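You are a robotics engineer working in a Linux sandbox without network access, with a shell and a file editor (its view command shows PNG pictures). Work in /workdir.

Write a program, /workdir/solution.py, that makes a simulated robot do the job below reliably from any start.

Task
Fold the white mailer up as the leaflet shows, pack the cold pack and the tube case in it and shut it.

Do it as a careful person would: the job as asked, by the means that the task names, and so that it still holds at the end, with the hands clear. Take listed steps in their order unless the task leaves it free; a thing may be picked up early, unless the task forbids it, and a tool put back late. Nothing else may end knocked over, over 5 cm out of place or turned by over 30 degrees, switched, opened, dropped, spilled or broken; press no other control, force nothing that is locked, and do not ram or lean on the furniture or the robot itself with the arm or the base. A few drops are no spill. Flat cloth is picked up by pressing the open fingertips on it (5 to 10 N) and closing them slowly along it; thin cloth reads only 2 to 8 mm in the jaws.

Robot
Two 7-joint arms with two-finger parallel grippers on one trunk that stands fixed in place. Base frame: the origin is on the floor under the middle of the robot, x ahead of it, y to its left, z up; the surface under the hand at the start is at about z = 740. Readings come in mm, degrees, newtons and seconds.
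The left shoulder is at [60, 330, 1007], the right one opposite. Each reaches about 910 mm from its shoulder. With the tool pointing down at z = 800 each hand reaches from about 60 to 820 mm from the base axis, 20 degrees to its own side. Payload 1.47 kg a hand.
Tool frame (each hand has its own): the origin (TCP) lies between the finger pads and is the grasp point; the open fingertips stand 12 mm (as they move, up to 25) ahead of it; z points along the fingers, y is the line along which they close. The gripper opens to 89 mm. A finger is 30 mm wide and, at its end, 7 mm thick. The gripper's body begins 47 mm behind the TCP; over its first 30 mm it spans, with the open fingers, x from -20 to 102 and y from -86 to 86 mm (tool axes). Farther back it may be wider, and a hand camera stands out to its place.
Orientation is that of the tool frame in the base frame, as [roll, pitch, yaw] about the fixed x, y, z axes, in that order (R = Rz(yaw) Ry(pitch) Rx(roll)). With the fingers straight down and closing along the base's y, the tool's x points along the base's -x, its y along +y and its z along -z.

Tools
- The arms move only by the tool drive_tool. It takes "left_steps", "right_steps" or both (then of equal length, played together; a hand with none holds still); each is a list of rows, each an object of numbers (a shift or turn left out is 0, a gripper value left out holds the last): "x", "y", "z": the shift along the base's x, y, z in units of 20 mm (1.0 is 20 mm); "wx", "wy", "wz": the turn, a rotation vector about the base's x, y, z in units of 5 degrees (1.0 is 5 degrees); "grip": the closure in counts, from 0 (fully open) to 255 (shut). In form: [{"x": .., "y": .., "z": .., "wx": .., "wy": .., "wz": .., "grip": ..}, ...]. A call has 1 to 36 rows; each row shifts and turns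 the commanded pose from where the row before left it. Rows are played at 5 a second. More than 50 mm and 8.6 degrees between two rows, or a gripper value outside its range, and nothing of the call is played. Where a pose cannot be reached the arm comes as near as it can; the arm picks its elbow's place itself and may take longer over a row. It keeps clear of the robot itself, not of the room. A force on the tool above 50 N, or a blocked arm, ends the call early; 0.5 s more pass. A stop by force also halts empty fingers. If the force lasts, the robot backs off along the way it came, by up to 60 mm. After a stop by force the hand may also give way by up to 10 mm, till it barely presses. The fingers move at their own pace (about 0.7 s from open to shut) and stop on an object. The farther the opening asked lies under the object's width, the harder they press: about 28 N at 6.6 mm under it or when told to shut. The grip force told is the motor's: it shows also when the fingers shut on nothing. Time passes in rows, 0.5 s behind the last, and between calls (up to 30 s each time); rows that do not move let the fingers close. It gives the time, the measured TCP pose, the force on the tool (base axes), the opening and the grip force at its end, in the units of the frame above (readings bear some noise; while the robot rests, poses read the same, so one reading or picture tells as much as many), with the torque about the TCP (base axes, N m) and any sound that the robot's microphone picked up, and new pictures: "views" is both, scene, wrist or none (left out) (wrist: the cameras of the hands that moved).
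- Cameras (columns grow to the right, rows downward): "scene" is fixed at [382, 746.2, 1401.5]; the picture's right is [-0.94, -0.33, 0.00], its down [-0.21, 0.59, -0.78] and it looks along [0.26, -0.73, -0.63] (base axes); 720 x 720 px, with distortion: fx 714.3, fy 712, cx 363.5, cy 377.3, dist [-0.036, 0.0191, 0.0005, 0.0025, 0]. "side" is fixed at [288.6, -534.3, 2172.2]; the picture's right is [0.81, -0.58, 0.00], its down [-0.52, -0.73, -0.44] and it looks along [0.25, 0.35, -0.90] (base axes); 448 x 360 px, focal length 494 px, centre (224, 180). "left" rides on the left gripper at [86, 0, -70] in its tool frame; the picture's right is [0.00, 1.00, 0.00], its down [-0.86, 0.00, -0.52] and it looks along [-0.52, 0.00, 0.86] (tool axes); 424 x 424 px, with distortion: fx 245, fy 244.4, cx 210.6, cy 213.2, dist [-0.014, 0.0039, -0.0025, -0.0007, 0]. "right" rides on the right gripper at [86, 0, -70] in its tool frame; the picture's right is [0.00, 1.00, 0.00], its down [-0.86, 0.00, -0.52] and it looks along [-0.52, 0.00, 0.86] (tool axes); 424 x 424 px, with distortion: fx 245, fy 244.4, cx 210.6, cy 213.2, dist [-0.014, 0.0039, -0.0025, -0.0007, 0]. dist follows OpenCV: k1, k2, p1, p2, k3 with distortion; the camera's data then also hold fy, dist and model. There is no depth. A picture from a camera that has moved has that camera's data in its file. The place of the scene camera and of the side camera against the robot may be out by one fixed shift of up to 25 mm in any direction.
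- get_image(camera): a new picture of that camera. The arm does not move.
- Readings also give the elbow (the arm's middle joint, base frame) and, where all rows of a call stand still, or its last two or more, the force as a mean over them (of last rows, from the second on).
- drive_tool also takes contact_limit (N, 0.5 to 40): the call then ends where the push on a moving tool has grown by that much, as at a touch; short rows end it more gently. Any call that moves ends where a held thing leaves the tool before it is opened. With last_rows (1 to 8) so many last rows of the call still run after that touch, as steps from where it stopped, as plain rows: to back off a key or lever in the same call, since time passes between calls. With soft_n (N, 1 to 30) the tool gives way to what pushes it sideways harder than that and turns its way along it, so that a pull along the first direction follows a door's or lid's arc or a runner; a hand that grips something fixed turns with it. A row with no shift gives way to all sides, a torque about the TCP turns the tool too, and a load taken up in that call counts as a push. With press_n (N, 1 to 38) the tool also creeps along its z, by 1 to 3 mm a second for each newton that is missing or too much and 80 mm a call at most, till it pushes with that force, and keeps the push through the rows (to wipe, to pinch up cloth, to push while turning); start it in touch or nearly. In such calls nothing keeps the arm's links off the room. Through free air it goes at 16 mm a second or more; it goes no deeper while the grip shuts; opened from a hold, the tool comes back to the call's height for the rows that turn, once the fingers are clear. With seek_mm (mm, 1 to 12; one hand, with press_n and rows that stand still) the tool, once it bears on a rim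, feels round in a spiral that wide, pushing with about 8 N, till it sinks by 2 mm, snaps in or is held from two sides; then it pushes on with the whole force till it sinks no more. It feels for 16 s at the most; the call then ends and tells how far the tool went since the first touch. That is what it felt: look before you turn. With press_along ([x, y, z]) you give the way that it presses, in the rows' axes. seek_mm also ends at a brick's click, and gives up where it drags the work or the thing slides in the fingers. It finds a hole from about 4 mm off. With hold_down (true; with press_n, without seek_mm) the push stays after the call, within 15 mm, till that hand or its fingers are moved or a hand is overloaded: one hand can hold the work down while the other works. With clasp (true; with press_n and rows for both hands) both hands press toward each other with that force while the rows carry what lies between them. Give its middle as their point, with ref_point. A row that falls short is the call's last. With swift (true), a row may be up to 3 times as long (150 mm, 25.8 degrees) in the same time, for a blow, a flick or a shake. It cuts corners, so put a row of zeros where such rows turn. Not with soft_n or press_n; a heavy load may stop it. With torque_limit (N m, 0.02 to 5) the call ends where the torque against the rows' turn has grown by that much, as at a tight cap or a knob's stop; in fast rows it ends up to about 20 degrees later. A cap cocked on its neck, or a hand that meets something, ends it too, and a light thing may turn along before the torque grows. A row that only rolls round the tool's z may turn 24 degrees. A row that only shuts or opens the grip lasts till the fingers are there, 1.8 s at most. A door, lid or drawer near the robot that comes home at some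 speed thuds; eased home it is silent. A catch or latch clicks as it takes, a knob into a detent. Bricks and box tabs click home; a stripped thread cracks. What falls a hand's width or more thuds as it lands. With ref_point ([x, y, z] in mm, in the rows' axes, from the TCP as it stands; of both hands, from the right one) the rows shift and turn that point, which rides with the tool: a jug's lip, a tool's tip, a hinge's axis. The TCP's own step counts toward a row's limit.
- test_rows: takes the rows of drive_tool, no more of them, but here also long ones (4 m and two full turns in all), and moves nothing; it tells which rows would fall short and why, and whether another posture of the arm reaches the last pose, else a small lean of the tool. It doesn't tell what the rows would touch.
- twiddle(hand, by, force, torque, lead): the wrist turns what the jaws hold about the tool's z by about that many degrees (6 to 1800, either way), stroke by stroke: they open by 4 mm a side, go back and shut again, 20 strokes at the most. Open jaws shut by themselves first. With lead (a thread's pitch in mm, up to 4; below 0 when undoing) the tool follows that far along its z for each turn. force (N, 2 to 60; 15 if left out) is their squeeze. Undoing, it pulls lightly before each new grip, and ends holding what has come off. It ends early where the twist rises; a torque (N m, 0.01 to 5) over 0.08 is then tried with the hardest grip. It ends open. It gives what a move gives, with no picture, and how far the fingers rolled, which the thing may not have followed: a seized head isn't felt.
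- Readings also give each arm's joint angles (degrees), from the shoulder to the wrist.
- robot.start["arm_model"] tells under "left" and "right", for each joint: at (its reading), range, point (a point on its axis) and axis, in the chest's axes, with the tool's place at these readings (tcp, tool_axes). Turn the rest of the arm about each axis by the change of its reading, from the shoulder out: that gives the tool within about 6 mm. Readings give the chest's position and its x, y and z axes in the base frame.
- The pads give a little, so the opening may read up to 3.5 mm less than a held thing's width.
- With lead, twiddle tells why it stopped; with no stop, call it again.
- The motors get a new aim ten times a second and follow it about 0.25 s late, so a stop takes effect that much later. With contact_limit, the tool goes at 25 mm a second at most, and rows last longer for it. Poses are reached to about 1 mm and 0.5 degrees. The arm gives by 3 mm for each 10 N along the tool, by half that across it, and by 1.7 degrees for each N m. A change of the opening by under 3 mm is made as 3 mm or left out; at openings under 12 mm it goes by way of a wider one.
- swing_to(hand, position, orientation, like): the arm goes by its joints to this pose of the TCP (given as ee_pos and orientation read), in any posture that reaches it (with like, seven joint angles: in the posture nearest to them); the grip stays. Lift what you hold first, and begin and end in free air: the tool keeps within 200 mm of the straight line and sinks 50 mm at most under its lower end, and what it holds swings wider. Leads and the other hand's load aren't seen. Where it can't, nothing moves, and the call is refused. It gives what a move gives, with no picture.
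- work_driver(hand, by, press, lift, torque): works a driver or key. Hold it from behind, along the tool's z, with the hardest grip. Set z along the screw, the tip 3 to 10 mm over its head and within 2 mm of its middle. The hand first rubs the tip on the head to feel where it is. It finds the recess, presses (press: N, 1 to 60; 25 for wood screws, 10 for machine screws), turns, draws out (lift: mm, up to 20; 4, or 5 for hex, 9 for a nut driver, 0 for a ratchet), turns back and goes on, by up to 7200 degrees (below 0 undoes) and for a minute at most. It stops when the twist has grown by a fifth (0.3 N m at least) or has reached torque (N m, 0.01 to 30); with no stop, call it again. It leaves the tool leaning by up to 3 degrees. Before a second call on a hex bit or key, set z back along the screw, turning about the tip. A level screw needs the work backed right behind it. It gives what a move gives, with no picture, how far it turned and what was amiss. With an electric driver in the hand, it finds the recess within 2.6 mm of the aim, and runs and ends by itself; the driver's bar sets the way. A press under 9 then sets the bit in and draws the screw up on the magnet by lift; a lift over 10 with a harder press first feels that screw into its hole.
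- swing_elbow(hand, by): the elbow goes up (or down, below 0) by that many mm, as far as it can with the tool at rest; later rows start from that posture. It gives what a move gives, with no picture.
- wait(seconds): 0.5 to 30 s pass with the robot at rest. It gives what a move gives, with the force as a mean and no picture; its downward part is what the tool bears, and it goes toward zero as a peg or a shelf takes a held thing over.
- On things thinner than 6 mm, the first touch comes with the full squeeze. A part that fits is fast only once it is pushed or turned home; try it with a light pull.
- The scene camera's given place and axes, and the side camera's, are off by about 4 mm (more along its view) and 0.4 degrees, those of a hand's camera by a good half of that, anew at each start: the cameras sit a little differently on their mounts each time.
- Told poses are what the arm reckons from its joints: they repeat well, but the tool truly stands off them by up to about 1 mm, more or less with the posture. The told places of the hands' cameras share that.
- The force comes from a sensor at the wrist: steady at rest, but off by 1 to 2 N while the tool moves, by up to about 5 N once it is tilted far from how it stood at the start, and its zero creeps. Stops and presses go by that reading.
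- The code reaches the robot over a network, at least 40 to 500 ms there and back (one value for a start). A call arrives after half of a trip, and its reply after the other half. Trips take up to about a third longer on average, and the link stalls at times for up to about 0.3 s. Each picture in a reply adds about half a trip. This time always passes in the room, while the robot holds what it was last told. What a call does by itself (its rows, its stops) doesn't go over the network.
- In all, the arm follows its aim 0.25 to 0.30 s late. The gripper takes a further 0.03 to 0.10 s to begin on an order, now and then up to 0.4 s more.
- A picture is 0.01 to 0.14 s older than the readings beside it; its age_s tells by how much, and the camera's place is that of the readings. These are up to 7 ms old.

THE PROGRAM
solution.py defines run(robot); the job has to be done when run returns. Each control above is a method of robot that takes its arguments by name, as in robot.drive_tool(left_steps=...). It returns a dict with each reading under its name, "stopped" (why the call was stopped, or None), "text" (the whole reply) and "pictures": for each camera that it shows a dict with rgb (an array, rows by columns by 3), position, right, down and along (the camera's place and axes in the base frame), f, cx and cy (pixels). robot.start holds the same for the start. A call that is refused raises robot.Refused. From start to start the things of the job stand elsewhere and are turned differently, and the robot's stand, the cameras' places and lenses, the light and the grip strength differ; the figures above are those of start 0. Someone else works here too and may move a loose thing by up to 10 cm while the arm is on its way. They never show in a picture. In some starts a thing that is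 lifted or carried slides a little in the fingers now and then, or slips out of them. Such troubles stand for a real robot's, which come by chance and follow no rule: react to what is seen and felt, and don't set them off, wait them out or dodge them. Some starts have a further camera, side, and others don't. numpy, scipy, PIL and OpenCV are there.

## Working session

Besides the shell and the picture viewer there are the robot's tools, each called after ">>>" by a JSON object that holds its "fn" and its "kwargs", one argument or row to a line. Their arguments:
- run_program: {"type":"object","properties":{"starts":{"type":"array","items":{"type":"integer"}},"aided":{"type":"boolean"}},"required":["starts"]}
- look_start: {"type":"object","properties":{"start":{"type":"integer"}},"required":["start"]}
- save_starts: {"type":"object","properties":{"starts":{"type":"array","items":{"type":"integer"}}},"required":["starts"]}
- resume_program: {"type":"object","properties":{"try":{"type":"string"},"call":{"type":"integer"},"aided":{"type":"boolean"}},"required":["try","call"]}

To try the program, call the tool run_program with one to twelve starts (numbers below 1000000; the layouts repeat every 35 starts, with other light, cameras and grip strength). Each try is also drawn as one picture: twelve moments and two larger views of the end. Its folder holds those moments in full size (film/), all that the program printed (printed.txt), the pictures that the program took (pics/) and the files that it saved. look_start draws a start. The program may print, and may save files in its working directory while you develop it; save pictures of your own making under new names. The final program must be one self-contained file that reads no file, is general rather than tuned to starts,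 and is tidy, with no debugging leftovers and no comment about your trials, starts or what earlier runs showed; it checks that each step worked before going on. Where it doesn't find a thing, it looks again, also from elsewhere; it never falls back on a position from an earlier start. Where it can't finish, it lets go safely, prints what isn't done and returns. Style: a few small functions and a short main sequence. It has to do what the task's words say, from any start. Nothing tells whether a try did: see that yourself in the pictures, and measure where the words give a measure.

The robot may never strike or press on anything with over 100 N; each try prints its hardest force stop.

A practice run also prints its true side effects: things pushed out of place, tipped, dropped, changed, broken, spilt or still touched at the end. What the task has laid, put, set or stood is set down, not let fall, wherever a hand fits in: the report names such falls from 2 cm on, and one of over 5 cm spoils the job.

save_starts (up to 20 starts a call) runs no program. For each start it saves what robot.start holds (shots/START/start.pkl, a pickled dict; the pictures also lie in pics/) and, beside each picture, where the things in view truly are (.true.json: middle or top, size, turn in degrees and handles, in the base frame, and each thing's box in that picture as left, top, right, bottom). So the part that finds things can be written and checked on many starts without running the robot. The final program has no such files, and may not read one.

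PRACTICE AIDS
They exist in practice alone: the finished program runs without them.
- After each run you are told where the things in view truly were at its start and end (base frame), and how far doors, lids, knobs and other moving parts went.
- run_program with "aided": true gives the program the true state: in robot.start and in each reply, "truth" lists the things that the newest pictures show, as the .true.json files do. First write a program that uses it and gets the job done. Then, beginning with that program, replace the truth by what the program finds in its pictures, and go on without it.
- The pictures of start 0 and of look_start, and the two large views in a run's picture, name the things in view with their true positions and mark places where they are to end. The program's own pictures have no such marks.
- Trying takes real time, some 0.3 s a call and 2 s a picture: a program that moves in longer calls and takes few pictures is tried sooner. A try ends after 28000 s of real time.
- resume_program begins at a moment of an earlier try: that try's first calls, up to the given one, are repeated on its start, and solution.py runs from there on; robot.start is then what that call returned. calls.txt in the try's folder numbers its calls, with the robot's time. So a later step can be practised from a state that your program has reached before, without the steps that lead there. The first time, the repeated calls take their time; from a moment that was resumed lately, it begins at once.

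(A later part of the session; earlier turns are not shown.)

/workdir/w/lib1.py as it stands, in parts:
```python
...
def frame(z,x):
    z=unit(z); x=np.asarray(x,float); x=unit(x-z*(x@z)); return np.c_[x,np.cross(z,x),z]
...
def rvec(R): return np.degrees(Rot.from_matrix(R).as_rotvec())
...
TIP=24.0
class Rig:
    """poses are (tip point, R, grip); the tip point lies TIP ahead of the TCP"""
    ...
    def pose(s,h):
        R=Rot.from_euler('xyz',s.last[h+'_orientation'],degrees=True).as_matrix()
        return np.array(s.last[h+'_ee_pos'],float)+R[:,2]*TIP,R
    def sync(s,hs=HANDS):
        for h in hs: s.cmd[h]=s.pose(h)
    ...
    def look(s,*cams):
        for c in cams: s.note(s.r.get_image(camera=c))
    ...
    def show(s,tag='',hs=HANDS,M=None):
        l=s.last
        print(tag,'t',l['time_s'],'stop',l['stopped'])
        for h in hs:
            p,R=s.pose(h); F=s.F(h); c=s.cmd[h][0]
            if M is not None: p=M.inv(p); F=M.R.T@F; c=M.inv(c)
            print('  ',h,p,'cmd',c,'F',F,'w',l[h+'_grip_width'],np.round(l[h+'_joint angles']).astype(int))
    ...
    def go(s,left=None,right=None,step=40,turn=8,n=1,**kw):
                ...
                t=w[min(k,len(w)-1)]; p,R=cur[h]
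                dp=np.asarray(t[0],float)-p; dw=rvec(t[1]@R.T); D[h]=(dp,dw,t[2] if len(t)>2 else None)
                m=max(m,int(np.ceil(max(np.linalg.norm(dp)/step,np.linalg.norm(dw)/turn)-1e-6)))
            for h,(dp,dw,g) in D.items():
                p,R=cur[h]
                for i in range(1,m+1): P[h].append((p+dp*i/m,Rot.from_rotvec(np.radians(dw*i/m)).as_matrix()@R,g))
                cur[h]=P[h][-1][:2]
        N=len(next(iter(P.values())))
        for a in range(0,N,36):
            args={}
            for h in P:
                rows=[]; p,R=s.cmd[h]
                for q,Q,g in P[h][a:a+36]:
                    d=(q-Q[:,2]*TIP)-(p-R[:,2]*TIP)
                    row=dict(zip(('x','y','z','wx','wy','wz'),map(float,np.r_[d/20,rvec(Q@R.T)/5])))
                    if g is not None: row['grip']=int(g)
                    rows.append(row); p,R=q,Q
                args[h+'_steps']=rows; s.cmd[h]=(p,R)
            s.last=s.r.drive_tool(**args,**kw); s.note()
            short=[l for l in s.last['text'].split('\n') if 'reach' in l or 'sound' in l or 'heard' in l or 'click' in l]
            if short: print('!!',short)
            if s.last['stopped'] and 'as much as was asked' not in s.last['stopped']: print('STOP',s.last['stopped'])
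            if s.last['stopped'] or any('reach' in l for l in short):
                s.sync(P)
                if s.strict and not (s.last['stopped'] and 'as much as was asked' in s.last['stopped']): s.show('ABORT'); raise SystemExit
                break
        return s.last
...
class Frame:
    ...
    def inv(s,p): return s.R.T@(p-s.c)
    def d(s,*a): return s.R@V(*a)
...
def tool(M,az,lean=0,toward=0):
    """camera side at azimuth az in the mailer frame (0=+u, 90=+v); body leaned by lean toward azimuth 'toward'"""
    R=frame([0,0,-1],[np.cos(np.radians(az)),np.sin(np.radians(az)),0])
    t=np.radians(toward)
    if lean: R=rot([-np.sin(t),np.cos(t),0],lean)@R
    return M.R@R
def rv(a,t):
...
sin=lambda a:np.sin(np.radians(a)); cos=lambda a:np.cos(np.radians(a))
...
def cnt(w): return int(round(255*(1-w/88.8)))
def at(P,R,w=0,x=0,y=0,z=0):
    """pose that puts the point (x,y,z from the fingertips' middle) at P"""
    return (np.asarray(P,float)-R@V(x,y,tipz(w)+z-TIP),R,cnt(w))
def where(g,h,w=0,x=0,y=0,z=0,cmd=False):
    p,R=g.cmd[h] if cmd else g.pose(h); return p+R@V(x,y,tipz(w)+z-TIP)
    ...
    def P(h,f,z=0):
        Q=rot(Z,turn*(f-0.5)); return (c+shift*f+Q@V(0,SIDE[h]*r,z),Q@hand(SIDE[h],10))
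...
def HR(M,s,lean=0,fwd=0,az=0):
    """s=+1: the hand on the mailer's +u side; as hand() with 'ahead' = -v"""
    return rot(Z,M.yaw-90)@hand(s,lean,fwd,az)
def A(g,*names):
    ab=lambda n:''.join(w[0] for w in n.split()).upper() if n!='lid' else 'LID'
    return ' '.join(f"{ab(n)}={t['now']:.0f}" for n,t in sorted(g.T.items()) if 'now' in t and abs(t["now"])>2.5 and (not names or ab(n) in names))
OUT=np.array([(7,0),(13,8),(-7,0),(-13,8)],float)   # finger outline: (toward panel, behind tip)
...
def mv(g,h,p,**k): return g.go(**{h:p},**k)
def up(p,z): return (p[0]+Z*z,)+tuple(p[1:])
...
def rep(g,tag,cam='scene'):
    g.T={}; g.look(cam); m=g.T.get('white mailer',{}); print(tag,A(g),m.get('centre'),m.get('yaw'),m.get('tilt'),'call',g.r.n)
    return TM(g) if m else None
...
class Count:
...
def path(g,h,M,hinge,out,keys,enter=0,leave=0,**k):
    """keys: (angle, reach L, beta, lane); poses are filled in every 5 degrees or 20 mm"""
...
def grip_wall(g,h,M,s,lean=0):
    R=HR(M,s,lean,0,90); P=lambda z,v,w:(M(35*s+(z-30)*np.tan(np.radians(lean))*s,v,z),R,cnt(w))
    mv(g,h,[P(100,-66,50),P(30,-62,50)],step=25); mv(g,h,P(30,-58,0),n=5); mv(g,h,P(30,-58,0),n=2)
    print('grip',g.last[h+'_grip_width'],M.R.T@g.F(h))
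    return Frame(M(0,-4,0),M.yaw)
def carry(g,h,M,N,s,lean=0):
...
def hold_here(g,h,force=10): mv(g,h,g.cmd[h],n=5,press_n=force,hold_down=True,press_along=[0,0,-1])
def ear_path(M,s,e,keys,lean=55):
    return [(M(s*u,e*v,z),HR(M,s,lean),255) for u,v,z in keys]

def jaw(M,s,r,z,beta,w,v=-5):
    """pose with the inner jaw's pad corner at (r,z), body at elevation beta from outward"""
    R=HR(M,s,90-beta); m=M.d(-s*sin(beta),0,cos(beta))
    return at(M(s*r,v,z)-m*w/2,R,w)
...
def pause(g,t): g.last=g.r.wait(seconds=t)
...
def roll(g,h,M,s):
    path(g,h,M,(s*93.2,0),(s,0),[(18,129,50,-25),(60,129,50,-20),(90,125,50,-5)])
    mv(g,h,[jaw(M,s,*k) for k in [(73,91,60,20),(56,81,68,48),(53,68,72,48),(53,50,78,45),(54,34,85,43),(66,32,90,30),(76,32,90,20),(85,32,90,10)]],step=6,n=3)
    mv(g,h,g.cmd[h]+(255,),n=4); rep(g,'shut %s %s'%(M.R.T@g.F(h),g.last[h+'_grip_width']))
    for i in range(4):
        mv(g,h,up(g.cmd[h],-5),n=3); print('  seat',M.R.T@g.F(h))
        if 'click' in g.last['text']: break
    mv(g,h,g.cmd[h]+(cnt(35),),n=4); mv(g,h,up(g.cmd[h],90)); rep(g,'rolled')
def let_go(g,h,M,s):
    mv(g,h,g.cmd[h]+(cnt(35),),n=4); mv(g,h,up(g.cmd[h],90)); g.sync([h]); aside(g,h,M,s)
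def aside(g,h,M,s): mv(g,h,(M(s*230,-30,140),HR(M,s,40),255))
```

>>> {"fn": "resume_program", "kwargs": {
  "try": "036_start3",
  "call": 119,
  "aided": true
}}

```text
start 3: the program ran to its end; ended at 408 s after 40 calls; force stops 0; side effects: mailer front is still touched; picture: runs/037_start3/film.png
truly, at the start (base frame, mm): white mailer middle [531.0, 42.0, 741.0], turned -79.0 degrees; cold pack middle [663.0, 307.0, 748.0], turned -65.0 degrees; white mailer inside top [535.0, 43.0, 743.0], turned -79.0 degrees; tube case middle [711.0, -303.0, 751.0], turned -125.0 degrees
truly, at the end (base frame, mm): white mailer middle [509.0, 0.0, 742.0], turned 90.0 degrees; cold pack middle [663.0, 307.0, 748.0], turned -65.0 degrees; white mailer inside top [505.0, 0.0, 743.0], turned 90.0 degrees; tube case middle [711.0, -303.0, 751.0], turned -125.0 degrees; white mailer front wall middle [563.0, 0.0, 773.0], turned to 90.3 degrees (shut 90.0, open 0.0); white mailer left front ear middle [539.0, -90.0, 771.0], turned to 89.5 degrees (shut 90.0, open 0.0); white mailer left inner wall middle [509.0, -87.0, 775.0], turned to 99.4 degrees (shut 90.0, open 0.0); white mailer left wall top middle [509.0, -90.0, 805.0], turned to 79.9 degrees (shut 90.0, open 0.0); white mailer left outer wall middle [509.0, -94.0, 773.0], turned to 89.6 degrees (shut 90.0, open 0.0); white mailer left back ear middle [479.0, -90.0, 772.0], turned to 89.5 degrees (shut 90.0, open 0.0); white mailer back wall middle [455.0, 0.0, 773.0], turned to 89.1 degrees (shut 90.0, open 0.0); white mailer right front ear middle [539.0, 90.0, 772.0], turned to 89.5 degrees (shut 90.0, open 0.0); white mailer lid middle [452.0, 0.0, 857.0], turned to -1.1 degrees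 (shut 90.0, open 0.0); white mailer right inner wall middle [509.0, 86.0, 776.0], turned to 109.1 degrees (shut 90.0, open 0.0); white mailer right wall top middle [509.0, 90.0, 806.0], turned to 69.4 degrees (shut 90.0, open 0.0); white mailer right outer wall middle [509.0, 93.0, 773.0], turned to 89.9 degrees (shut 90.0, open 0.0)
truly, parts that move: white mailer left wall top turns from 90 (shut) to 0 (open) degrees: 69.3 at the start, 69.3 to 80 on the way, 79.9 at the end; white mailer left inner wall turns from 90 (shut) to 0 (open) degrees: 110.7 at the start, 99.4 to 110.7 on the way, 99.4 at the end; white mailer left outer wall turns from 90 (shut) to 0 (open) degrees: 90.3 at the start, 89.6 to 90.4 on the way, 89.6 at the end; white mailer left front ear turns from 90 (shut) to 0 (open) degrees: 89.8 at the start, 89.5 to 89.9 on the way, 89.5 at the end; white mailer front wall turns from 90 (shut) to 0 (open) degrees: 90.5 at the start, 89.9 to 90.5 on the way, 90.3 at the end; white mailer left back ear turns from 90 (shut) to 0 (open) degrees: 89.8 at the start, 89.5 to 90 on the way, 89.5 at the end; white mailer right front ear turns from 90 (shut) to 0 (open) degrees: -1 at the start, -1 to 161.1 on the way, 89.5 at the end; white mailer left lid wing turns from 90 (shut) to 0 (open) degrees: 1.3 at the start, 1.2 to 1.3 on the way, 1.2 at the end
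free LBE=90 LFE=90 LIW=99 LOW=90 LWT=80 [502.0, -4.0, 741.0] 90.0 0 call 124
grip 2.7 [-0.1  0.3 -0.5]
held BW=88 FW=90 LBE=90 LFE=90 LIW=99 LOW=90 LWT=80 [507.0, -3.0, 742.0] 90.0 0 call 129
ear over BW=88 FW=90 LBE=90 LFE=90 LIW=99 LOW=90 LWT=80 RFE=161 [508.0, -3.0, 742.0] 90.0 0 call 132
ear over BW=89 FW=90 LBE=90 LFE=90 LIW=99 LOW=90 LWT=80 RBE=171 RFE=86 RLW=-7 [509.0, -4.0, 742.0] 90.0 0 call 136
ears BW=89 FW=90 LBE=90 LFE=90 LIW=99 LOW=90 LWT=80 RBE=91 RFE=79 RLW=-7 [510.0, -3.0, 742.0] 90.0 0 call 138
lifted BW=89 FW=90 LBE=90 LFE=90 LIW=99 LOW=90 LWT=80 RFE=79 [507.0, -3.0, 789.0] 90.0 0 call 141
lowered BW=89 FW=90 LBE=90 LFE=90 LIW=99 LOW=90 LWT=80 RFE=79 RIW=7 ROW=12 RWT=8 [509.0, -2.0, 742.0] 90.0 0 call 145
x BW=89 FW=90 LBE=90 LFE=90 LIW=99 LOW=90 LWT=80 RFE=79 RIW=7 ROW=12 RWT=8 [509.0, -2.0, 742.0] 90.0 0 call 146
shut [-3.6 -1.3  0.2] 19.0 FW=90 LBE=90 LFE=90 LIW=99 LOW=90 LWT=80 RBE=89 RFE=89 RIW=70 RLW=-7 ROW=89 RWT=93 [509.0, 0.0, 742.0] 90.0 0 call 150
  seat [ 1.   2.8 11.2]
  seat [ 3.5  8.  22.2]
  seat [ 5.  14.1 32.7]
  seat [ 5.3 12.2 35.3]
rolled FW=90 LBE=90 LFE=90 LIW=99 LOW=90 LWT=80 RBE=90 RFE=90 RIW=109 RLW=-7 ROW=90 RWT=69 [509.0, 0.0, 742.0] 90.0 0 call 157
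 t 407.6 stop None
   left [228.4 -29.  139.8] cmd [230. -30. 140.] F [0.6 0.  0.1] w 0.0 [-34  13  30 121  40  58 -29]
   right [-33.5 -54.2  28.9] cmd [-36. -52.  30.] F [-0.3  1.3  9.4] w 2.7 [ 24  34   7 100  -6  46 124]
```

```bash
cd /workdir; cat w/lib1.py > solution.py; cat >> solution.py <<'E'

def run(robot):
    g=Rig(Count(robot,157)); M=Frame((509,0),90); s=1; h='left'
    R=HR(M,s,0); P=lambda z:(M(s*88,-5,z),R,255)
    mv(g,h,[P(120),P(74)])
    for z in (66,63,60,57,54):
        mv(g,h,P(z),n=3); rep(g,'%s %s %s'%(z,M.R.T@g.F(h),M.inv(g.pose(h)[0])))
        if 'click' in g.last['text']: break
    mv(g,h,P(130)); rep(g,'up'); g.look('left')
    # flap: horizontal side grip
    mv(g,h,(M(260,0,200),HR(M,s,60),255))
    def F(th,u,w,lid=0):
        e=M.d(0,-sin(th),cos(th)); H=M(0,54,1.5)+Z*(62.8+104.7)
        return (H+e*36+M.d(s*u,0,0),frame(M.d(-s,0,0),-e),cnt(w))
    for sg in (1,-1):
        for th in (0,75,150):
            p,R,_=F(th,55,0); R=frame(R[:,2],sg*R[:,0]); c,Q=g.cmd[h]
            row=dict(zip(('x','y','z','wx','wy','wz'),map(float,np.r_[((p-R[:,2]*TIP)-(c-Q[:,2]*TIP))/20,rvec(R@Q.T)/5])))
            print(sg,th,robot.test_rows(left_steps=[row])['text'][:300])
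E
```

```text
(no output)
```

>>> {"fn": "resume_program", "kwargs": {
  "try": "037_start3",
  "call": 157,
  "aided": true
}}

```text
start 3: the program ran to its end; ended at 425 s after 21 calls; force stops 0; side effects: mailer front is still touched; picture: runs/038_start3/film.png
truly, at the start (base frame, mm): white mailer middle [531.0, 42.0, 741.0], turned -79.0 degrees; cold pack middle [663.0, 307.0, 748.0], turned -65.0 degrees; white mailer inside top [535.0, 43.0, 743.0], turned -79.0 degrees; tube case middle [711.0, -303.0, 751.0], turned -125.0 degrees
truly, at the end (base frame, mm): white mailer middle [509.0, -1.0, 742.0], turned 90.0 degrees; cold pack middle [663.0, 307.0, 748.0], turned -65.0 degrees; white mailer inside top [505.0, -1.0, 743.0], turned 90.0 degrees; tube case middle [711.0, -303.0, 751.0], turned -125.0 degrees; white mailer front wall middle [563.0, -1.0, 773.0], turned to 90.3 degrees (shut 90.0, open 0.0); white mailer left front ear middle [539.0, -91.0, 771.0], turned to 89.5 degrees (shut 90.0, open 0.0); white mailer left inner wall middle [509.0, -87.0, 775.0], turned to 99.4 degrees (shut 90.0, open 0.0); white mailer left wall top middle [509.0, -91.0, 805.0], turned to 79.9 degrees (shut 90.0, open 0.0); white mailer left outer wall middle [509.0, -94.0, 773.0], turned to 89.6 degrees (shut 90.0, open 0.0); white mailer back wall middle [455.0, -1.0, 773.0], turned to 89.1 degrees (shut 90.0, open 0.0); white mailer right front ear middle [539.0, 89.0, 772.0], turned to 89.5 degrees (shut 90.0, open 0.0); white mailer lid middle [453.0, -1.0, 857.0], turned to -1.1 degrees (shut 90.0, open 0.0); white mailer right inner wall middle [509.0, 85.0, 776.0], turned to 108.4 degrees (shut 90.0, open 0.0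); white mailer right wall top middle [509.0, 89.0, 806.0], turned to 69.6 degrees (shut 90.0, open 0.0); white mailer right outer wall middle [509.0, 93.0, 773.0], turned to 89.8 degrees (shut 90.0, open 0.0); white mailer left lid wing middle [453.0, -106.0, 857.0], turned to 1.1 degrees (shut 90.0, open 0.0)
truly, parts that move: white mailer front wall turns from 90 (shut) to 0 (open) degrees: 90.4 at the start, 89.9 to 90.4 on the way, 90.3 at the end; white mailer left lid wing turns from 90 (shut) to 0 (open) degrees: 1.3 at the start, 1.1 to 1.3 on the way, 1.1 at the end; white mailer left wall top turns from 90 (shut) to 0 (open) degrees: 79.8 at the start, 79.8 to 79.9 on the way, 79.9 at the end; white mailer right front ear turns from 90 (shut) to 0 (open) degrees: -1 at the start, -1 to 161.1 on the way, 89.5 at the end; white mailer left inner wall turns from 90 (shut) to 0 (open) degrees: 99.4 at the start, 99.4 to 99.4 on the way, 99.4 at the end; white mailer left outer wall turns from 90 (shut) to 0 (open) degrees: 89.6 at the start, 89.6 to 89.6 on the way, 89.6 at the end; white mailer lid turns from 90 (shut) to 0 (open) degrees: 0.7 at the start, -1.2 to 0.7 on the way, -1.1 at the end; white mailer left front ear turns from 90 (shut) to 0 (open) degrees: 89.5 at the start, 89.5 to 89.5 on the way, 89.5 at the end
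66 [0.9 1.  3.7] [88.  -5.6 68. ] FW=90 LBE=90 LFE=90 LIW=99 LOW=90 LWT=80 RBE=90 RFE=90 RIW=109 RLW=-7 ROW=90 RWT=70 [509.0, 0.0, 741.0] 90.0 0 call 160
63 [2.1 3.4 9.4] [87.8 -5.7 67.8] FW=90 LBE=90 LFE=90 LIW=99 LOW=90 LWT=80 RBE=90 RFE=90 RIW=109 RLW=-7 ROW=90 RWT=70 [509.0, 0.0, 741.0] 90.0 0 call 162
60 [ 3.3  6.  14.8] [87.3 -6.  67.5] FW=90 LBE=90 LFE=90 LIW=99 LOW=90 LWT=80 RBE=90 RFE=90 RIW=109 RLW=-7 ROW=90 RWT=69 [509.0, 0.0, 741.0] 90.0 0 call 164
57 [ 4.1  7.8 21. ] [87.3 -6.2 67.4] FW=90 LBE=90 LFE=90 LIW=99 LOW=90 LWT=80 RBE=90 RFE=90 RIW=109 RLW=-7 ROW=90 RWT=69 [509.0, 0.0, 741.0] 90.0 0 call 166
54 [ 5.1  9.1 24.5] [87.2 -6.4 67.3] FW=90 LBE=90 LFE=90 LIW=99 LOW=90 LWT=80 RBE=90 RFE=90 RIW=109 RLW=-7 ROW=90 RWT=69 [510.0, 0.0, 741.0] 90.0 0 call 168
up BW=89 FW=90 LBE=90 LFE=90 LIW=99 LOW=90 LWT=80 RIW=109 RLW=-7 RWT=70 [510.0, 0.0, 742.0] 90.0 0 call 170
1 0 every row is in reach
1 75 every row is in reach
1 150 every row is in reach
-1 0 every row is in reach
-1 75 every row is in reach
-1 150 every row is in reach
```

```bash
cd /workdir; cat w/lib1.py > solution.py; cat >> solution.py <<'E'

def run(robot):
    g=Rig(Count(robot,146)); M=Frame((509,-2),90); s=1; h='left'
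    def R(t): g.T={}; g.look('scene','left'); print(t,A(g,'ROW','RWT','RIW'),M.R.T@g.F(h),g.last[h+'_grip_width'],M.inv(where(g,h,g.last[h+'_grip_width'])),g.T['white mailer']['centre'],g.r.n)
    path(g,h,M,(s*93.2,0),(s,0),[(18,129,50,-25),(60,129,50,-20),(90,125,50,-5)])
    mv(g,h,[jaw(M,s,*k) for k in [(73,91,60,20),(56,81,68,48),(53,68,72,48),(53,50,78,45),(54,34,85,43),(62,22,90,34)]],step=6,n=3); R('a')
    for k in [(72,20,90,24),(79,21,90,17),(85,23,90,10)]: mv(g,h,jaw(M,s,*k),n=3); R(k)
    mv(g,h,g.cmd[h]+(255,),n=4); R('shut')
    for i in range(3):
        mv(g,h,up(g.cmd[h],-4),n=3); t=g.last['text']; R('seat')
        if 'click' in t: break
    mv(g,h,g.cmd[h]+(cnt(35),),n=4); mv(g,h,up(g.cmd[h],90)); R('rolled')
E
```

```text
(no output)
```

>>> {"fn": "resume_program", "kwargs": {
  "try": "037_start3",
  "call": 146,
  "aided": true
}}

```text
start 3: the program ran to its end; ended at 390 s after 2 calls; force stops 0; side effects: mailer front is still touched; mailer right side is still touched; mailer right inner is still touched; picture: runs/039_start3/film.png
truly, at the start (base frame, mm): white mailer middle [531.0, 42.0, 741.0], turned -79.0 degrees; cold pack middle [663.0, 307.0, 748.0], turned -65.0 degrees; white mailer inside top [535.0, 43.0, 743.0], turned -79.0 degrees; tube case middle [711.0, -303.0, 751.0], turned -125.0 degrees
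truly, at the end (base frame, mm): white mailer middle [509.0, -2.0, 741.0], turned 90.0 degrees; cold pack middle [663.0, 307.0, 748.0], turned -65.0 degrees; white mailer inside top [505.0, -2.0, 743.0], turned 90.0 degrees; tube case middle [711.0, -303.0, 751.0], turned -125.0 degrees; white mailer right inner wall middle [509.0, 68.0, 777.0], turned to 49.5 degrees (shut 90.0, open 0.0); white mailer right outer wall middle [509.0, 91.0, 773.0], turned to 90.3 degrees (shut 90.0, open 0.0); white mailer right wall top middle [509.0, 88.0, 804.0], turned to 99.2 degrees (shut 90.0, open 0.0); white mailer right front ear middle [539.0, 88.0, 772.0], turned to 89.9 degrees (shut 90.0, open 0.0); white mailer right back ear middle [478.0, 88.0, 772.0], turned to 90.7 degrees (shut 90.0, open 0.0); white mailer front wall middle [563.0, -2.0, 773.0], turned to 90.0 degrees (shut 90.0, open 0.0); white mailer left front ear middle [539.0, -92.0, 772.0], turned to 89.5 degrees (shut 90.0, open 0.0); white mailer left inner wall middle [509.0, -88.0, 775.0], turned to 99.4 degrees (shut 90.0, open 0.0); white mailer left wall top middle [509.0, -92.0, 805.0], turned to 79.9 degrees (shut 90.0, open 0.0); white mailer left outer wall middle [509.0, -95.0, 773.0], turned to 89.6 degrees (shut 90.0, open 0.0); white mailer back wall middle [455.0, -2.0, 773.0], turned to 89.1 degrees (shut 90.0, open 0.0); white mailer right lid wing middle [449.0, 103.0, 857.0], turned to -6.9 degrees (shut 90.0, open 0.0)
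truly, parts that move: white mailer front wall turns from 90 (shut) to 0 (open) degrees: 90.4 at the start, 90 to 90.4 on the way, 90 at the end; white mailer left lid wing turns from 90 (shut) to 0 (open) degrees: 1.3 at the start, 1.2 to 1.3 on the way, 1.2 at the end; white mailer left wall top turns from 90 (shut) to 0 (open) degrees: 79.8 at the start, 79.8 to 79.9 on the way, 79.9 at the end; white mailer right front ear turns from 90 (shut) to 0 (open) degrees: -1 at the start, -1 to 161.1 on the way, 89.9 at the end; white mailer left inner wall turns from 90 (shut) to 0 (open) degrees: 99.4 at the start, 99.4 to 99.4 on the way, 99.4 at the end; white mailer left outer wall turns from 90 (shut) to 0 (open) degrees: 89.6 at the start, 89.6 to 89.6 on the way, 89.6 at the end; white mailer lid turns from 90 (shut) to 0 (open) degrees: 0.7 at the start, -1.2 to 0.7 on the way, -1.2 at the end; white mailer left front ear turns from 90 (shut) to 0 (open) degrees: 89.5 at the start, 89.5 to 89.5 on the way, 89.5 at the end
STOP stopped in row 20 (left hand): the held thing left the tool; the commanded pose is now the measured one
ABORT t 389.6 stop stopped in row 20 (left hand): the held thing left the tool; the commanded pose is now the measured one
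   left [513.3  75.7 762.1] cmd [513.3  75.7 762.1] F [-0.5 -0.4  2.2] w 34.0 [  4  27  27 116 -19  40  42]
   right [563.2 -36.9 769.5] cmd [563.  -37.1 769.6] F [-1.5 -1.5 10.2] w 2.7 [ 24  34   7 100  -6  46 124]
```

```bash
cd /workdir; python - <<'E'
s=open('w/lib1.py').read()
s=s.replace("        for a in range(0,N,36):\n            args={}","        a=0\n        while a<N:\n            args={}")
s=s.replace("""            if s.last['stopped'] or any('reach' in l for l in short):
                s.sync(P)""","""            if s.last['stopped'] and 'left the tool' in s.last['stopped']:
                import re; a+=int(re.search(r'row (\\d+)',s.last['stopped']).group(1))-1; s.sync(P); continue
            a+=36
            if s.last['stopped'] or any('reach' in l for l in short):
                s.sync(P)""")
open('w/lib1.py','w').write(s)
E
tail -n 14 runs/039_start3/solution.py > /tmp/run.py; head -2 /tmp/run.py; cat w/lib1.py /tmp/run.py > solution.py; python -c "import solution"
```

```text
    mv(g,h,g.cmd[h]+(cnt(35),),n=4); mv(g,h,up(g.cmd[h],90)); g.sync([h]); aside(g,h,M,s)
def aside(g,h,M,s): mv(g,h,(M(s*230,-30,140),HR(M,s,40),255))Traceback (most recent call last):
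  File "<string>", line 1, in <module>
    import solution
  File "/workdir/solution.py", line 275
    mv(g,h,g.cmd[h]+(cnt(35),),n=4); mv(g,h,up(g.cmd[h],90)); g.sync([h]); aside(g,h,M,s)
IndentationError: unexpected indent
```

>>> {"fn": "resume_program", "kwargs": {
  "try": "037_start3",
  "call": 146,
  "aided": true
}}

```text
start 3: the program crashed; ended at 381 s after 0 calls; force stops 0; side effects: mailer front is still touched; mailer right inner is still touched; picture: runs/040_start3/film.png
truly, at the start (base frame, mm): white mailer middle [531.0, 42.0, 741.0], turned -79.0 degrees; cold pack middle [663.0, 307.0, 748.0], turned -65.0 degrees; white mailer inside top [535.0, 43.0, 743.0], turned -79.0 degrees; tube case middle [711.0, -303.0, 751.0], turned -125.0 degrees
truly, at the end (base frame, mm): white mailer middle [509.0, -2.0, 742.0], turned 90.0 degrees; cold pack middle [663.0, 307.0, 748.0], turned -65.0 degrees; white mailer inside top [505.0, -2.0, 743.0], turned 90.0 degrees; tube case middle [711.0, -303.0, 751.0], turned -125.0 degrees; white mailer front wall middle [563.0, -2.0, 773.0], turned to 90.3 degrees (shut 90.0, open 0.0); white mailer right inner wall middle [508.0, 187.0, 772.0], turned to 6.7 degrees (shut 90.0, open 0.0); white mailer left front ear middle [539.0, -92.0, 772.0], turned to 89.5 degrees (shut 90.0, open 0.0); white mailer right wall top middle [508.0, 156.0, 756.0], turned to 7.5 degrees (shut 90.0, open 0.0); white mailer left inner wall middle [509.0, -88.0, 775.0], turned to 99.4 degrees (shut 90.0, open 0.0); white mailer left wall top middle [509.0, -92.0, 805.0], turned to 79.8 degrees (shut 90.0, open 0.0); white mailer left outer wall middle [509.0, -96.0, 773.0], turned to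 89.6 degrees (shut 90.0, open 0.0); white mailer left back ear middle [478.0, -92.0, 772.0], turned to 89.5 degrees (shut 90.0, open 0.0); white mailer right outer wall middle [508.0, 122.0, 748.0], turned to 12.5 degrees (shut 90.0, open 0.0); white mailer back wall middle [454.0, -2.0, 773.0], turned to 89.0 degrees (shut 90.0, open 0.0); white mailer right front ear middle [539.0, 93.0, 772.0], turned to 78.6 degrees (shut 90.0, open 0.0); white mailer lid middle [452.0, -2.0, 857.0], turned to -1.2 degrees (shut 90.0, open 0.0)
truly, parts that move: white mailer front wall turns from 90 (shut) to 0 (open) degrees: 90.3 at the start, 90.3 to 90.3 on the way, 90.3 at the end; white mailer right inner wall turns from 90 (shut) to 0 (open) degrees: 6.7 at the start, 6.7 to 6.7 on the way, 6.7 at the end; white mailer left front ear turns from 90 (shut) to 0 (open) degrees: 89.5 at the start, 89.5 to 89.5 on the way, 89.5 at the end; white mailer right wall top turns from 90 (shut) to 0 (open) degrees: 7.5 at the start, 7.5 to 7.5 on the way, 7.5 at the end; white mailer left inner wall turns from 90 (shut) to 0 (open) degrees: 99.4 at the start, 99.4 to 99.4 on the way, 99.4 at the end; white mailer left wall top turns from 90 (shut) to 0 (open) degrees: 79.8 at the start, 79.8 to 79.8 on the way, 79.8 at the end; white mailer left outer wall turns from 90 (shut) to 0 (open) degrees: 89.6 at the start, 89.6 to 89.6 on the way, 89.6 at the end; white mailer left back ear turns from 90 (shut) to 0 (open) degrees: 89.5 at the start, 89.5 to 89.5 on the way, 89.5 at the end
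Traceback (most recent call last):
  File "solution.py", line 275
    mv(g,h,g.cmd[h]+(cnt(35),),n=4); mv(g,h,up(g.cmd[h],90)); g.sync([h]); aside(g,h,M,s)
IndentationError: unexpected indent
```

```bash
cd /workdir; sed -n '/^def run/,$p' runs/039_start3/solution.py > /tmp/run.py; cat w/lib1.py /tmp/run.py > solution.py; python -c "import solution"
```

```text
(no output)
```

>>> {"fn": "resume_program", "kwargs": {
  "try": "037_start3",
  "call": 146,
  "aided": true
}}

```text
start 3: the program ran to its end; ended at 418 s after 30 calls; force stops 0; side effects: mailer front is still touched; picture: runs/041_start3/film.png
truly, at the start (base frame, mm): white mailer middle [531.0, 42.0, 741.0], turned -79.0 degrees; cold pack middle [663.0, 307.0, 748.0], turned -65.0 degrees; white mailer inside top [535.0, 43.0, 743.0], turned -79.0 degrees; tube case middle [711.0, -303.0, 751.0], turned -125.0 degrees
truly, at the end (base frame, mm): white mailer middle [509.0, -1.0, 742.0], turned 90.0 degrees; cold pack middle [663.0, 307.0, 748.0], turned -65.0 degrees; white mailer inside top [505.0, -1.0, 743.0], turned 90.0 degrees; tube case middle [711.0, -303.0, 751.0], turned -125.0 degrees; white mailer front wall middle [563.0, -1.0, 773.0], turned to 90.2 degrees (shut 90.0, open 0.0); white mailer right wall top middle [509.0, 89.0, 805.0], turned to 79.8 degrees (shut 90.0, open 0.0); white mailer left front ear middle [539.0, -91.0, 771.0], turned to 89.5 degrees (shut 90.0, open 0.0); white mailer right lid wing middle [450.0, 104.0, 857.0], turned to -6.9 degrees (shut 90.0, open 0.0); white mailer left inner wall middle [509.0, -87.0, 775.0], turned to 99.4 degrees (shut 90.0, open 0.0); white mailer left wall top middle [509.0, -91.0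, 805.0], turned to 79.9 degrees (shut 90.0, open 0.0); white mailer left outer wall middle [509.0, -95.0, 773.0], turned to 89.6 degrees (shut 90.0, open 0.0); white mailer right inner wall middle [509.0, 85.0, 775.0], turned to 99.5 degrees (shut 90.0, open 0.0); white mailer right outer wall middle [509.0, 92.0, 773.0], turned to 89.6 degrees (shut 90.0, open 0.0); white mailer right front ear middle [539.0, 89.0, 772.0], turned to 89.5 degrees (shut 90.0, open 0.0); white mailer right back ear middle [478.0, 89.0, 772.0], turned to 89.5 degrees (shut 90.0, open 0.0); white mailer left back ear middle [479.0, -91.0, 772.0], turned to 89.5 degrees (shut 90.0, open 0.0)
truly, parts that move: white mailer front wall turns from 90 (shut) to 0 (open) degrees: 90.3 at the start, 90 to 90.3 on the way, 90.2 at the end; white mailer right inner wall turns from 90 (shut) to 0 (open) degrees: 6.7 at the start, 3.7 to 106.2 on the way, 99.5 at the end; white mailer left front ear turns from 90 (shut) to 0 (open) degrees: 89.5 at the start, 89.5 to 89.5 on the way, 89.5 at the end; white mailer right wall top turns from 90 (shut) to 0 (open) degrees: 7.5 at the start, 4.5 to 99.2 on the way, 79.8 at the end; white mailer left inner wall turns from 90 (shut) to 0 (open) degrees: 99.4 at the start, 99.4 to 99.4 on the way, 99.4 at the end; white mailer left wall top turns from 90 (shut) to 0 (open) degrees: 79.8 at the start, 79.8 to 79.9 on the way, 79.9 at the end; white mailer left outer wall turns from 90 (shut) to 0 (open) degrees: 89.6 at the start, 89.6 to 89.6 on the way, 89.6 at the end; white mailer left back ear turns from 90 (shut) to 0 (open) degrees: 89.5 at the start, 89.5 to 89.5 on the way, 89.5 at the end
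STOP stopped in row 20 (left hand): the held thing left the tool; the commanded pose is now the measured one
a RIW=51 ROW=90 RWT=99 [-1.2  0.6  0.3] 34.3 [77.8 -4.4 22.5] [509.0, -2.0, 741.0] 151
(72, 20, 90, 24) RIW=60 ROW=90 RWT=99 [-2.3 -0.2  2.8] 25.2 [82.5 -5.3 21.5] [509.0, -2.0, 741.0] 154
(79, 21, 90, 17) RIW=78 ROW=89 RWT=87 [-2.3 -0.   3.2] 20.7 [85.7 -5.2 22.5] [509.0, -1.0, 741.0] 157
(85, 23, 90, 10) RIW=104 ROW=90 RWT=70 [-2.3 -1.4  2. ] 13.6 [89.3 -5.3 23.5] [509.0, -1.0, 741.0] 160
shut RIW=106 ROW=90 RWT=74 [1.6 0.  3.1] 9.2 [91.6 -5.1 23.3] [509.0, -1.0, 741.0] 163
seat RIW=106 ROW=90 RWT=74 [3.1 2.2 9.5] 9.2 [91.5 -5.2 23.2] [509.0, -1.0, 741.0] 166
seat RIW=104 ROW=90 RWT=76 [ 5.1  5.4 17.3] 9.2 [91.3 -5.2 23.1] [509.0, -1.0, 741.0] 169
!! ['heard: click, click']
seat RIW=101 ROW=90 RWT=80 [ 5.1  6.3 20.8] 9.5 [90.9 -5.7 21.6] [509.0, -1.0, 741.0] 172
rolled RIW=100 ROW=90 RWT=80 [ 0.1  0.1 -0.3] 35.7 [ 90.3  -5.  101.8] [509.0, -1.0, 742.0] 176
```

```bash
cd /workdir
python - <<'E'
s=open('w/lib1.py').read()
s=s.replace("(54,34,85,43),(66,32,90,30),(76,32,90,20),(85,32,90,10)]],step=6,n=3)","(54,34,85,43),(62,22,90,34),(72,20,90,24),(79,21,90,17),(85,23,90,10)]],step=6,n=3)").replace("mv(g,h,up(g.cmd[h],-5),n=3); print('  seat'","mv(g,h,up(g.cmd[h],-4),n=3); print('  seat'")
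s=s.replace("P(100,-66,50),P(30,-62,50)],step=25); mv(g,h,P(30,-58,0),n=5); mv(g,h,P(30,-58,0),n=2)","P(100,-57,40),P(30,-57,40)],step=25); mv(g,h,P(30,-54,0),n=5); mv(g,h,P(30,-54,0),n=2)").replace("return Frame(M(0,-4,0),M.yaw)","return M")
s+='''
def flap_pose(M,s,th,u,w,r=36):
    e=M.d(0,-sin(th),cos(th))
    return at(M(s*u,57,169)+e*r,frame(M.d(-s,0,0),e),w)
def flap(g,h,M,s,top=120):
    mv(g,h,[flap_pose(M,s,0,150,45),flap_pose(M,s,0,60,45)],step=30); mv(g,h,flap_pose(M,s,0,60,0),n=6); rep(g,'flap grip %s'%g.last[h+'_grip_width'])
    mv(g,h,[flap_pose(M,s,t,60,0) for t in np.linspace(0,top,16)]); rep(g,'flap over %s'%(M.R.T@g.F(h)))
    mv(g,h,[flap_pose(M,s,t,60,0) for t in np.linspace(top,70,7)]); mv(g,h,flap_pose(M,s,70,60,25),n=3); mv(g,h,flap_pose(M,s,70,170,25)); rep(g,'flap rest')
WING=[(175,30,135),(165,105,122),(122,100,122),(118,70,122),(112,48,122),(90,28,122),(66,10,122),(44,24,122),(34,42,122),(40,0,122),(150,-10,130)]
def wing(g,h,M,s):
    P=ear_path(M,s,1,WING,80); mv(g,h,P[:3]); mv(g,h,P[3:9],step=10); rep(g,'wing over %s'%(M.R.T@g.F(h))); mv(g,h,P[9:],step=20); rep(g,'wing')
'''
s=s.replace("""for n,t in sorted(g.T.items()) if 'now' in t and abs(t["now"])>2.5 and""","""for n,t in sorted(g.T.items()) if 'now' in t and abs(t["now"])>2.5 and ab(n) not in HIDE and""")
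s+="HIDE=[]\n"
open('w/lib1.py','w').write(s)
E
cat w/lib1.py > solution.py; cat >> solution.py <<'E'

def run(robot):
    HIDE.extend('LBE LFE LIW LOW LWT RBE RFE RIW ROW RWT FW'.split())
    g=Rig(Count(robot,176)); M=Frame((509,-1),90); s=1; h='left'
    mv(g,h,(M(230,-10,200),HR(M,s,45),255)); g.show()
    flap(g,h,M,s); g.show(); wing(g,h,M,s); g.show()
    let_go(g,'right',M,-1); M=rep(g,'free'); grip_wall(g,'left',M,1,30); hold_here(g,'left'); M=rep(g,'held')
    wing(g,'right',M,-1); g.show(); g.look('left','side')
E
python -c "import solution"
```

```text
(no output)
```

>>> {"fn": "resume_program", "kwargs": {
  "try": "041_start3",
  "call": 176,
  "aided": true
}}

```text
start 3: the program ran to its end; ended at 482 s after 31 calls; force stops 0; side effects: mailer front is still touched; picture: runs/042_start3/film.png
truly, at the start (base frame, mm): white mailer middle [531.0, 42.0, 741.0], turned -79.0 degrees; cold pack middle [663.0, 307.0, 748.0], turned -65.0 degrees; white mailer inside top [535.0, 43.0, 743.0], turned -79.0 degrees; tube case middle [711.0, -303.0, 751.0], turned -125.0 degrees
truly, at the end (base frame, mm): white mailer middle [514.0, -6.0, 742.0], turned 90.0 degrees; cold pack middle [663.0, 307.0, 748.0], turned -65.0 degrees; tube case middle [711.0, -303.0, 751.0], turned -125.0 degrees; white mailer front wall middle [568.0, -6.0, 773.0], turned to 90.6 degrees (shut 90.0, open 0.0); white mailer right inner wall middle [514.0, 80.0, 775.0], turned to 99.4 degrees (shut 90.0, open 0.0); white mailer right wall top middle [514.0, 84.0, 805.0], turned to 79.8 degrees (shut 90.0, open 0.0); white mailer right outer wall middle [514.0, 88.0, 773.0], turned to 89.6 degrees (shut 90.0, open 0.0); white mailer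 right back ear middle [484.0, 84.0, 772.0], turned to 89.5 degrees (shut 90.0, open 0.0); white mailer left lid wing middle [480.0, -87.0, 858.0], turned to 93.1 degrees (shut 90.0, open 0.0); white mailer left wall top middle [514.0, -96.0, 805.0], turned to 79.9 degrees (shut 90.0, open 0.0); white mailer right lid wing middle [481.0, 75.0, 858.0], turned to 92.9 degrees (shut 90.0, open 0.0); white mailer back wall middle [459.0, -6.0, 773.0], turned to 89.3 degrees (shut 90.0, open 0.0); white mailer left outer wall middle [514.0, -99.0, 773.0], turned to 89.6 degrees (shut 90.0, open 0.0); white mailer left inner wall middle [514.0, -92.0, 775.0], turned to 99.4 degrees (shut 90.0, open 0.0); white mailer lid middle [457.0, -6.0, 857.0], turned to -1.3 degrees (shut 90.0, open 0.0); white mailer tuck flap middle [479.0, -6.0, 925.0], turned to 58.4 degrees (shut 90.0, open 0.0)
truly, parts that move: white mailer front wall turns from 90 (shut) to 0 (open) degrees: 90.3 at the start, 90 to 90.6 on the way, 90.6 at the end; white mailer right inner wall turns from 90 (shut) to 0 (open) degrees: 6.7 at the start, 3.7 to 106.2 on the way, 99.4 at the end; white mailer left front ear turns from 90 (shut) to 0 (open) degrees: 89.5 at the start, 89.5 to 89.5 on the way, 89.5 at the end; white mailer right wall top turns from 90 (shut) to 0 (open) degrees: 7.5 at the start, 4.5 to 99.2 on the way, 79.8 at the end; white mailer left inner wall turns from 90 (shut) to 0 (open) degrees: 99.4 at the start, 99.4 to 99.4 on the way, 99.4 at the end; white mailer left wall top turns from 90 (shut) to 0 (open) degrees: 79.8 at the start, 79.8 to 79.9 on the way, 79.9 at the end; white mailer left outer wall turns from 90 (shut) to 0 (open) degrees: 89.6 at the start, 89.6 to 89.6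 on the way, 89.6 at the end; white mailer left back ear turns from 90 (shut) to 0 (open) degrees: 89.5 at the start, 89.5 to 89.5 on the way, 89.5 at the end
 t 420.4 stop None
   left [520.  228.  941.1] cmd [519. 229. 940.] F [0.4 0.4 0.4] w 0.0 [-31   4  23 121  46  70 -31]
   right [563.  -36.1 768.3] cmd [562.9 -36.1 768.4] F [-2.6 -1.1 11.3] w 2.7 [ 24  34   7 100  -6  46 124]
flap grip 2.7 BW=89 RLW=-7 [509.0, -1.0, 742.0] 90.0 0 call 180
flap over [ 0.7 -1.6  3.3] BW=89 RLW=-9 TF=121 [509.0, 0.0, 741.0] 90.0 0 call 182
flap rest BW=89 RLW=-8 [509.0, 0.0, 742.0] 90.0 0 call 186
 t 439.4 stop None
   left [485.8 169.7 921.4] cmd [485.8 169.2 921.3] F [0.3 1.  0.3] w 24.8 [-34  26  19 126  72  91 -80]
   right [562.7 -35.6 768.2] cmd [562.9 -36.1 768.4] F [-1.6 -0.6  9.8] w 2.7 [ 24  34   7 100  -6  46 124]
wing over [ 2.1 -2.2  0.4] LID=-6 RLW=172 TF=58 [510.0, -4.0, 741.0] 90.0 0 call 189
wing BW=89 RLW=93 [510.0, -4.0, 742.0] 90.0 0 call 191
 t 450.4 stop None
   left [518.6 149.4 869.7] cmd [519. 149. 870.] F [0.5 0.9 0.3] w 0.0 [-28  30  20 121  71  78 -58]
   right [564.1 -38.5 768.3] cmd [562.9 -36.1 768.4] F [ 0.1 -3.7  9.9] w 3.1 [ 24  34   7 101  -6  46 124]
free RLW=93 TF=58 [510.0, -3.0, 741.0] 90.0 0 call 195
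grip 2.7 [ 0.5 -0.4 -0.1]
held BW=89 RLW=93 [512.0, -7.0, 742.0] 90.0 0 call 200
wing over [-1.7 -1.9 -0.2] LID=-6 TF=58 [514.0, -4.0, 741.0] 89.0 0 call 203
wing BW=89 RLW=93 [514.0, -6.0, 742.0] 90.0 0 call 205
 t 480.4 stop None
   left [567.7  33.4 769.4] cmd [564.  32. 770.] F [-0.5  2.8  9.8] w 3.1 [  9  31  16 112  40  32  78]
   right [ 522.  -157.3  869.9] cmd [ 522. -157.  870.] F [ 0.  -0.1 -0.4] w 0.0 [-26  30  17 120  70  80 -58]
```

```bash
cd /workdir
cat >> w/lib1.py <<'E'

def vjaw(M,s,v,z,w,u=15):
    """upright, jaws along v, front jaw's pad corner at (v,z)"""
    return at(M(s*u,v+w/2,z),HR(M,s,0,0,90),w)
def flatten(g,h,M,s,t=30):
    mv(g,h,[(M(s*200,10,230),HR(M,s,40,0,45),cnt(50)),vjaw(M,s,17,235,50),vjaw(M,s,17,200,50)])
    mv(g,h,[vjaw(M,s,*k) for k in [(17,165,50),(20,150,45),(30,136,32),(42,130,18),(52,130,8)]],step=6,n=3); rep(g,'v %s'%g.last[h+'_grip_width'])
    mv(g,h,g.cmd[h]+(255,),n=4); rep(g,'flat %s %s'%(g.last[h+'_grip_width'],M.R.T@g.F(h))); pause(g,t)
def lid_pose(M,s,a,r=85,u=15,lean=0):
    return (M(s*u,54,64.3)+M.d(0,-sin(a),cos(a))*r+M.d(0,cos(a),sin(a))*1.5+M.d(0,15*(a<89),0),HR(M,s,lean),255)
E
cat w/lib1.py > solution.py; cat >> solution.py <<'E'

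def run(robot):
    HIDE.extend('LBE LFE LIW LOW LWT RBE RFE RIW ROW RWT'.split())
    g=Rig(Count(robot,205)); M=Frame((514,-6),90); s=-1; h='right'
    def R(t):
        g.T={}; g.look('scene','side','left'); print(t,A(g),M.R.T@g.F(h),g.T['white mailer']['centre'],g.r.n)
    flatten(g,h,M,s); mv(g,h,[vjaw(M,s,10,150,55),vjaw(M,s,10,230,55)],step=10); R('rest')
    mv(g,h,(M(-15,110,230),HR(M,s,0),255)); mv(g,h,(M(-15,90,150),HR(M,s,0),255))
    mv(g,h,[lid_pose(M,s,a) for a in range(0,31,5)],step=15); R(30)
    mv(g,'left',g.cmd['left']+(cnt(30),),n=4); p,Q=g.cmd['left']; mv(g,'left',[(p-Q[:,2]*70,Q),(M(230,-60,140),Q)])
    for a in (45,55,65,75,85,89,92):
        mv(g,h,lid_pose(M,s,a),step=6); R(a)
    mv(g,h,up(g.cmd[h],-5),n=2); R('more')
    mv(g,h,up(g.cmd[h],120),step=15); R('free'); pause(g,20); R('later')
E
python -c "import solution"
```

```text
(no output)
```

>>> {"fn": "resume_program", "kwargs": {
  "try": "042_start3",
  "call": 205,
  "aided": true
}}

```text
start 3: the program ran to its end; ended at 560 s after 31 calls; force stops 1, the hardest at 50 N; side effects: mailer flap is still touched; picture: runs/043_start3/film.png
truly, at the start (base frame, mm): white mailer middle [531.0, 42.0, 741.0], turned -79.0 degrees; cold pack middle [663.0, 307.0, 748.0], turned -65.0 degrees; white mailer inside top [535.0, 43.0, 743.0], turned -79.0 degrees; tube case middle [711.0, -303.0, 751.0], turned -125.0 degrees
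truly, at the end (base frame, mm): white mailer middle [586.0, 31.0, 741.0], turned 125.0 degrees; cold pack middle [663.0, 307.0, 748.0], turned -65.0 degrees; tube case middle [711.0, -303.0, 751.0], turned -125.0 degrees; white mailer lid middle [549.0, 5.0, 857.0], turned to 6.3 degrees (shut 90.0, open 0.0); white mailer tuck flap middle [576.0, 24.0, 897.0], turned to 105.2 degrees (shut 90.0, open 0.0); white mailer left lid wing middle [614.0, -48.0, 854.0], turned to 92.7 degrees (shut 90.0, open 0.0); white mailer back wall middle [543.0, 1.0, 773.0], turned to 91.2 degrees (shut 90.0, open 0.0); white mailer right lid wing middle [519.0, 87.0, 854.0], turned to 85.6 degrees (shut 90.0, open 0.0); white mailer left wall top middle [638.0, -42.0, 805.0], turned to 79.9 degrees (shut 90.0, open 0.0); white mailer right wall top middle [535.0, 105.0, 805.0], turned to 80.3 degrees (shut 90.0, open 0.0); white mailer left inner wall middle [636.0, -39.0, 775.0], turned to 99.3 degrees (shut 90.0, open 0.0); white mailer left outer wall middle [640.0, -45.0, 773.0], turned to 89.6 degrees (shut 90.0, open 0.0); white mailer right outer wall middle [533.0, 108.0, 773.0], turned to 89.6 degrees (shut 90.0, open 0.0); white mailer front wall middle [630.0, 62.0, 773.0], turned to 90.5 degrees (shut 90.0, open 0.0); white mailer left front ear middle [662.0, -25.0, 771.0], turned to 89.5 degrees (shut 90.0, open 0.0); leaflet middle [956.0, 64.0, 873.0], turned -85.0 degrees
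truly, parts that move: white mailer front wall turns from 90 (shut) to 0 (open) degrees: 90.2 at the start, 89.5 to 90.6 on the way, 90.5 at the end; white mailer right wall top turns from 90 (shut) to 0 (open) degrees: 79.8 at the start, 79.8 to 80.3 on the way, 80.3 at the end; white mailer left front ear turns from 90 (shut) to 0 (open) degrees: 89.5 at the start, 89.5 to 89.5 on the way, 89.5 at the end; white mailer right lid wing turns from 90 (shut) to 0 (open) degrees: -6.9 at the start, -8.8 to 172 on the way, 85.6 at the end; white mailer left inner wall turns from 90 (shut) to 0 (open) degrees: 99.4 at the start, 99.3 to 99.4 on the way, 99.3 at the end; white mailer left wall top turns from 90 (shut) to 0 (open) degrees: 79.9 at the start, 79.9 to 79.9 on the way, 79.9 at the end; white mailer left outer wall turns from 90 (shut) to 0 (open) degrees: 89.6 at the start, 89.6 to 89.7 on the way, 89.6 at the end; white mailer right inner wall turns from 90 (shut) to 0 (open) degrees: 99.5 at the start, 99 to 99.5 on the way, 99 at the end
v 8.5 BW=89 FW=90 RLW=93 TF=172 [513.0, -7.0, 741.0] 90.0 0 call 208
flat 8.5 [-1.1 -2.  -0.6] BW=88 FW=91 RLW=93 TF=172 [513.0, -7.0, 741.0] 90.0 0 call 210
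rest BW=89 FW=90 LLW=93 RLW=93 TF=104 [ 0.2 -0.3 -0.6] [513.0, -7.0, 742.0] 215
30 BW=91 FW=90 LLW=93 LID=5 RLW=85 TF=104 [-8.1 20.4 13.2] [532.0, -6.0, 744.0] 221
45 BW=91 FW=91 LLW=93 LID=3 RLW=86 TF=104 [0.3 1.  3.4] [560.0, 17.0, 741.0] 227
55 BW=91 FW=91 LLW=93 LID=3 RLW=86 TF=104 [-0.5  0.2  0.3] [569.0, 24.0, 741.0] 231
65 BW=91 FW=90 LLW=93 LID=10 RLW=86 TF=104 [0.4 0.2 8.5] [571.0, 24.0, 741.0] 235
STOP stopped in row 3 (right hand): the force on the tool passed its limit at 50 N (the readings are from after the stop); the commanded pose is now the measured one
ABORT t 559.8 stop stopped in row 3 (right hand): the force on the tool passed its limit at 50 N (the readings are from after the stop); the commanded pose is now the measured one
   left [570.8 223.4 862.7] cmd [574. 224. 880.] F [ 0.2  0.7 -0.3] w 29.9 [ -6  16   6 115  35  55  68]
   right [529.4 -19.4 837.2] cmd [529.4 -19.4 837.2] F [ 0.2 -1.5  2.5] w 0.0 [ -3  30  41 104 -23  54  49]
```

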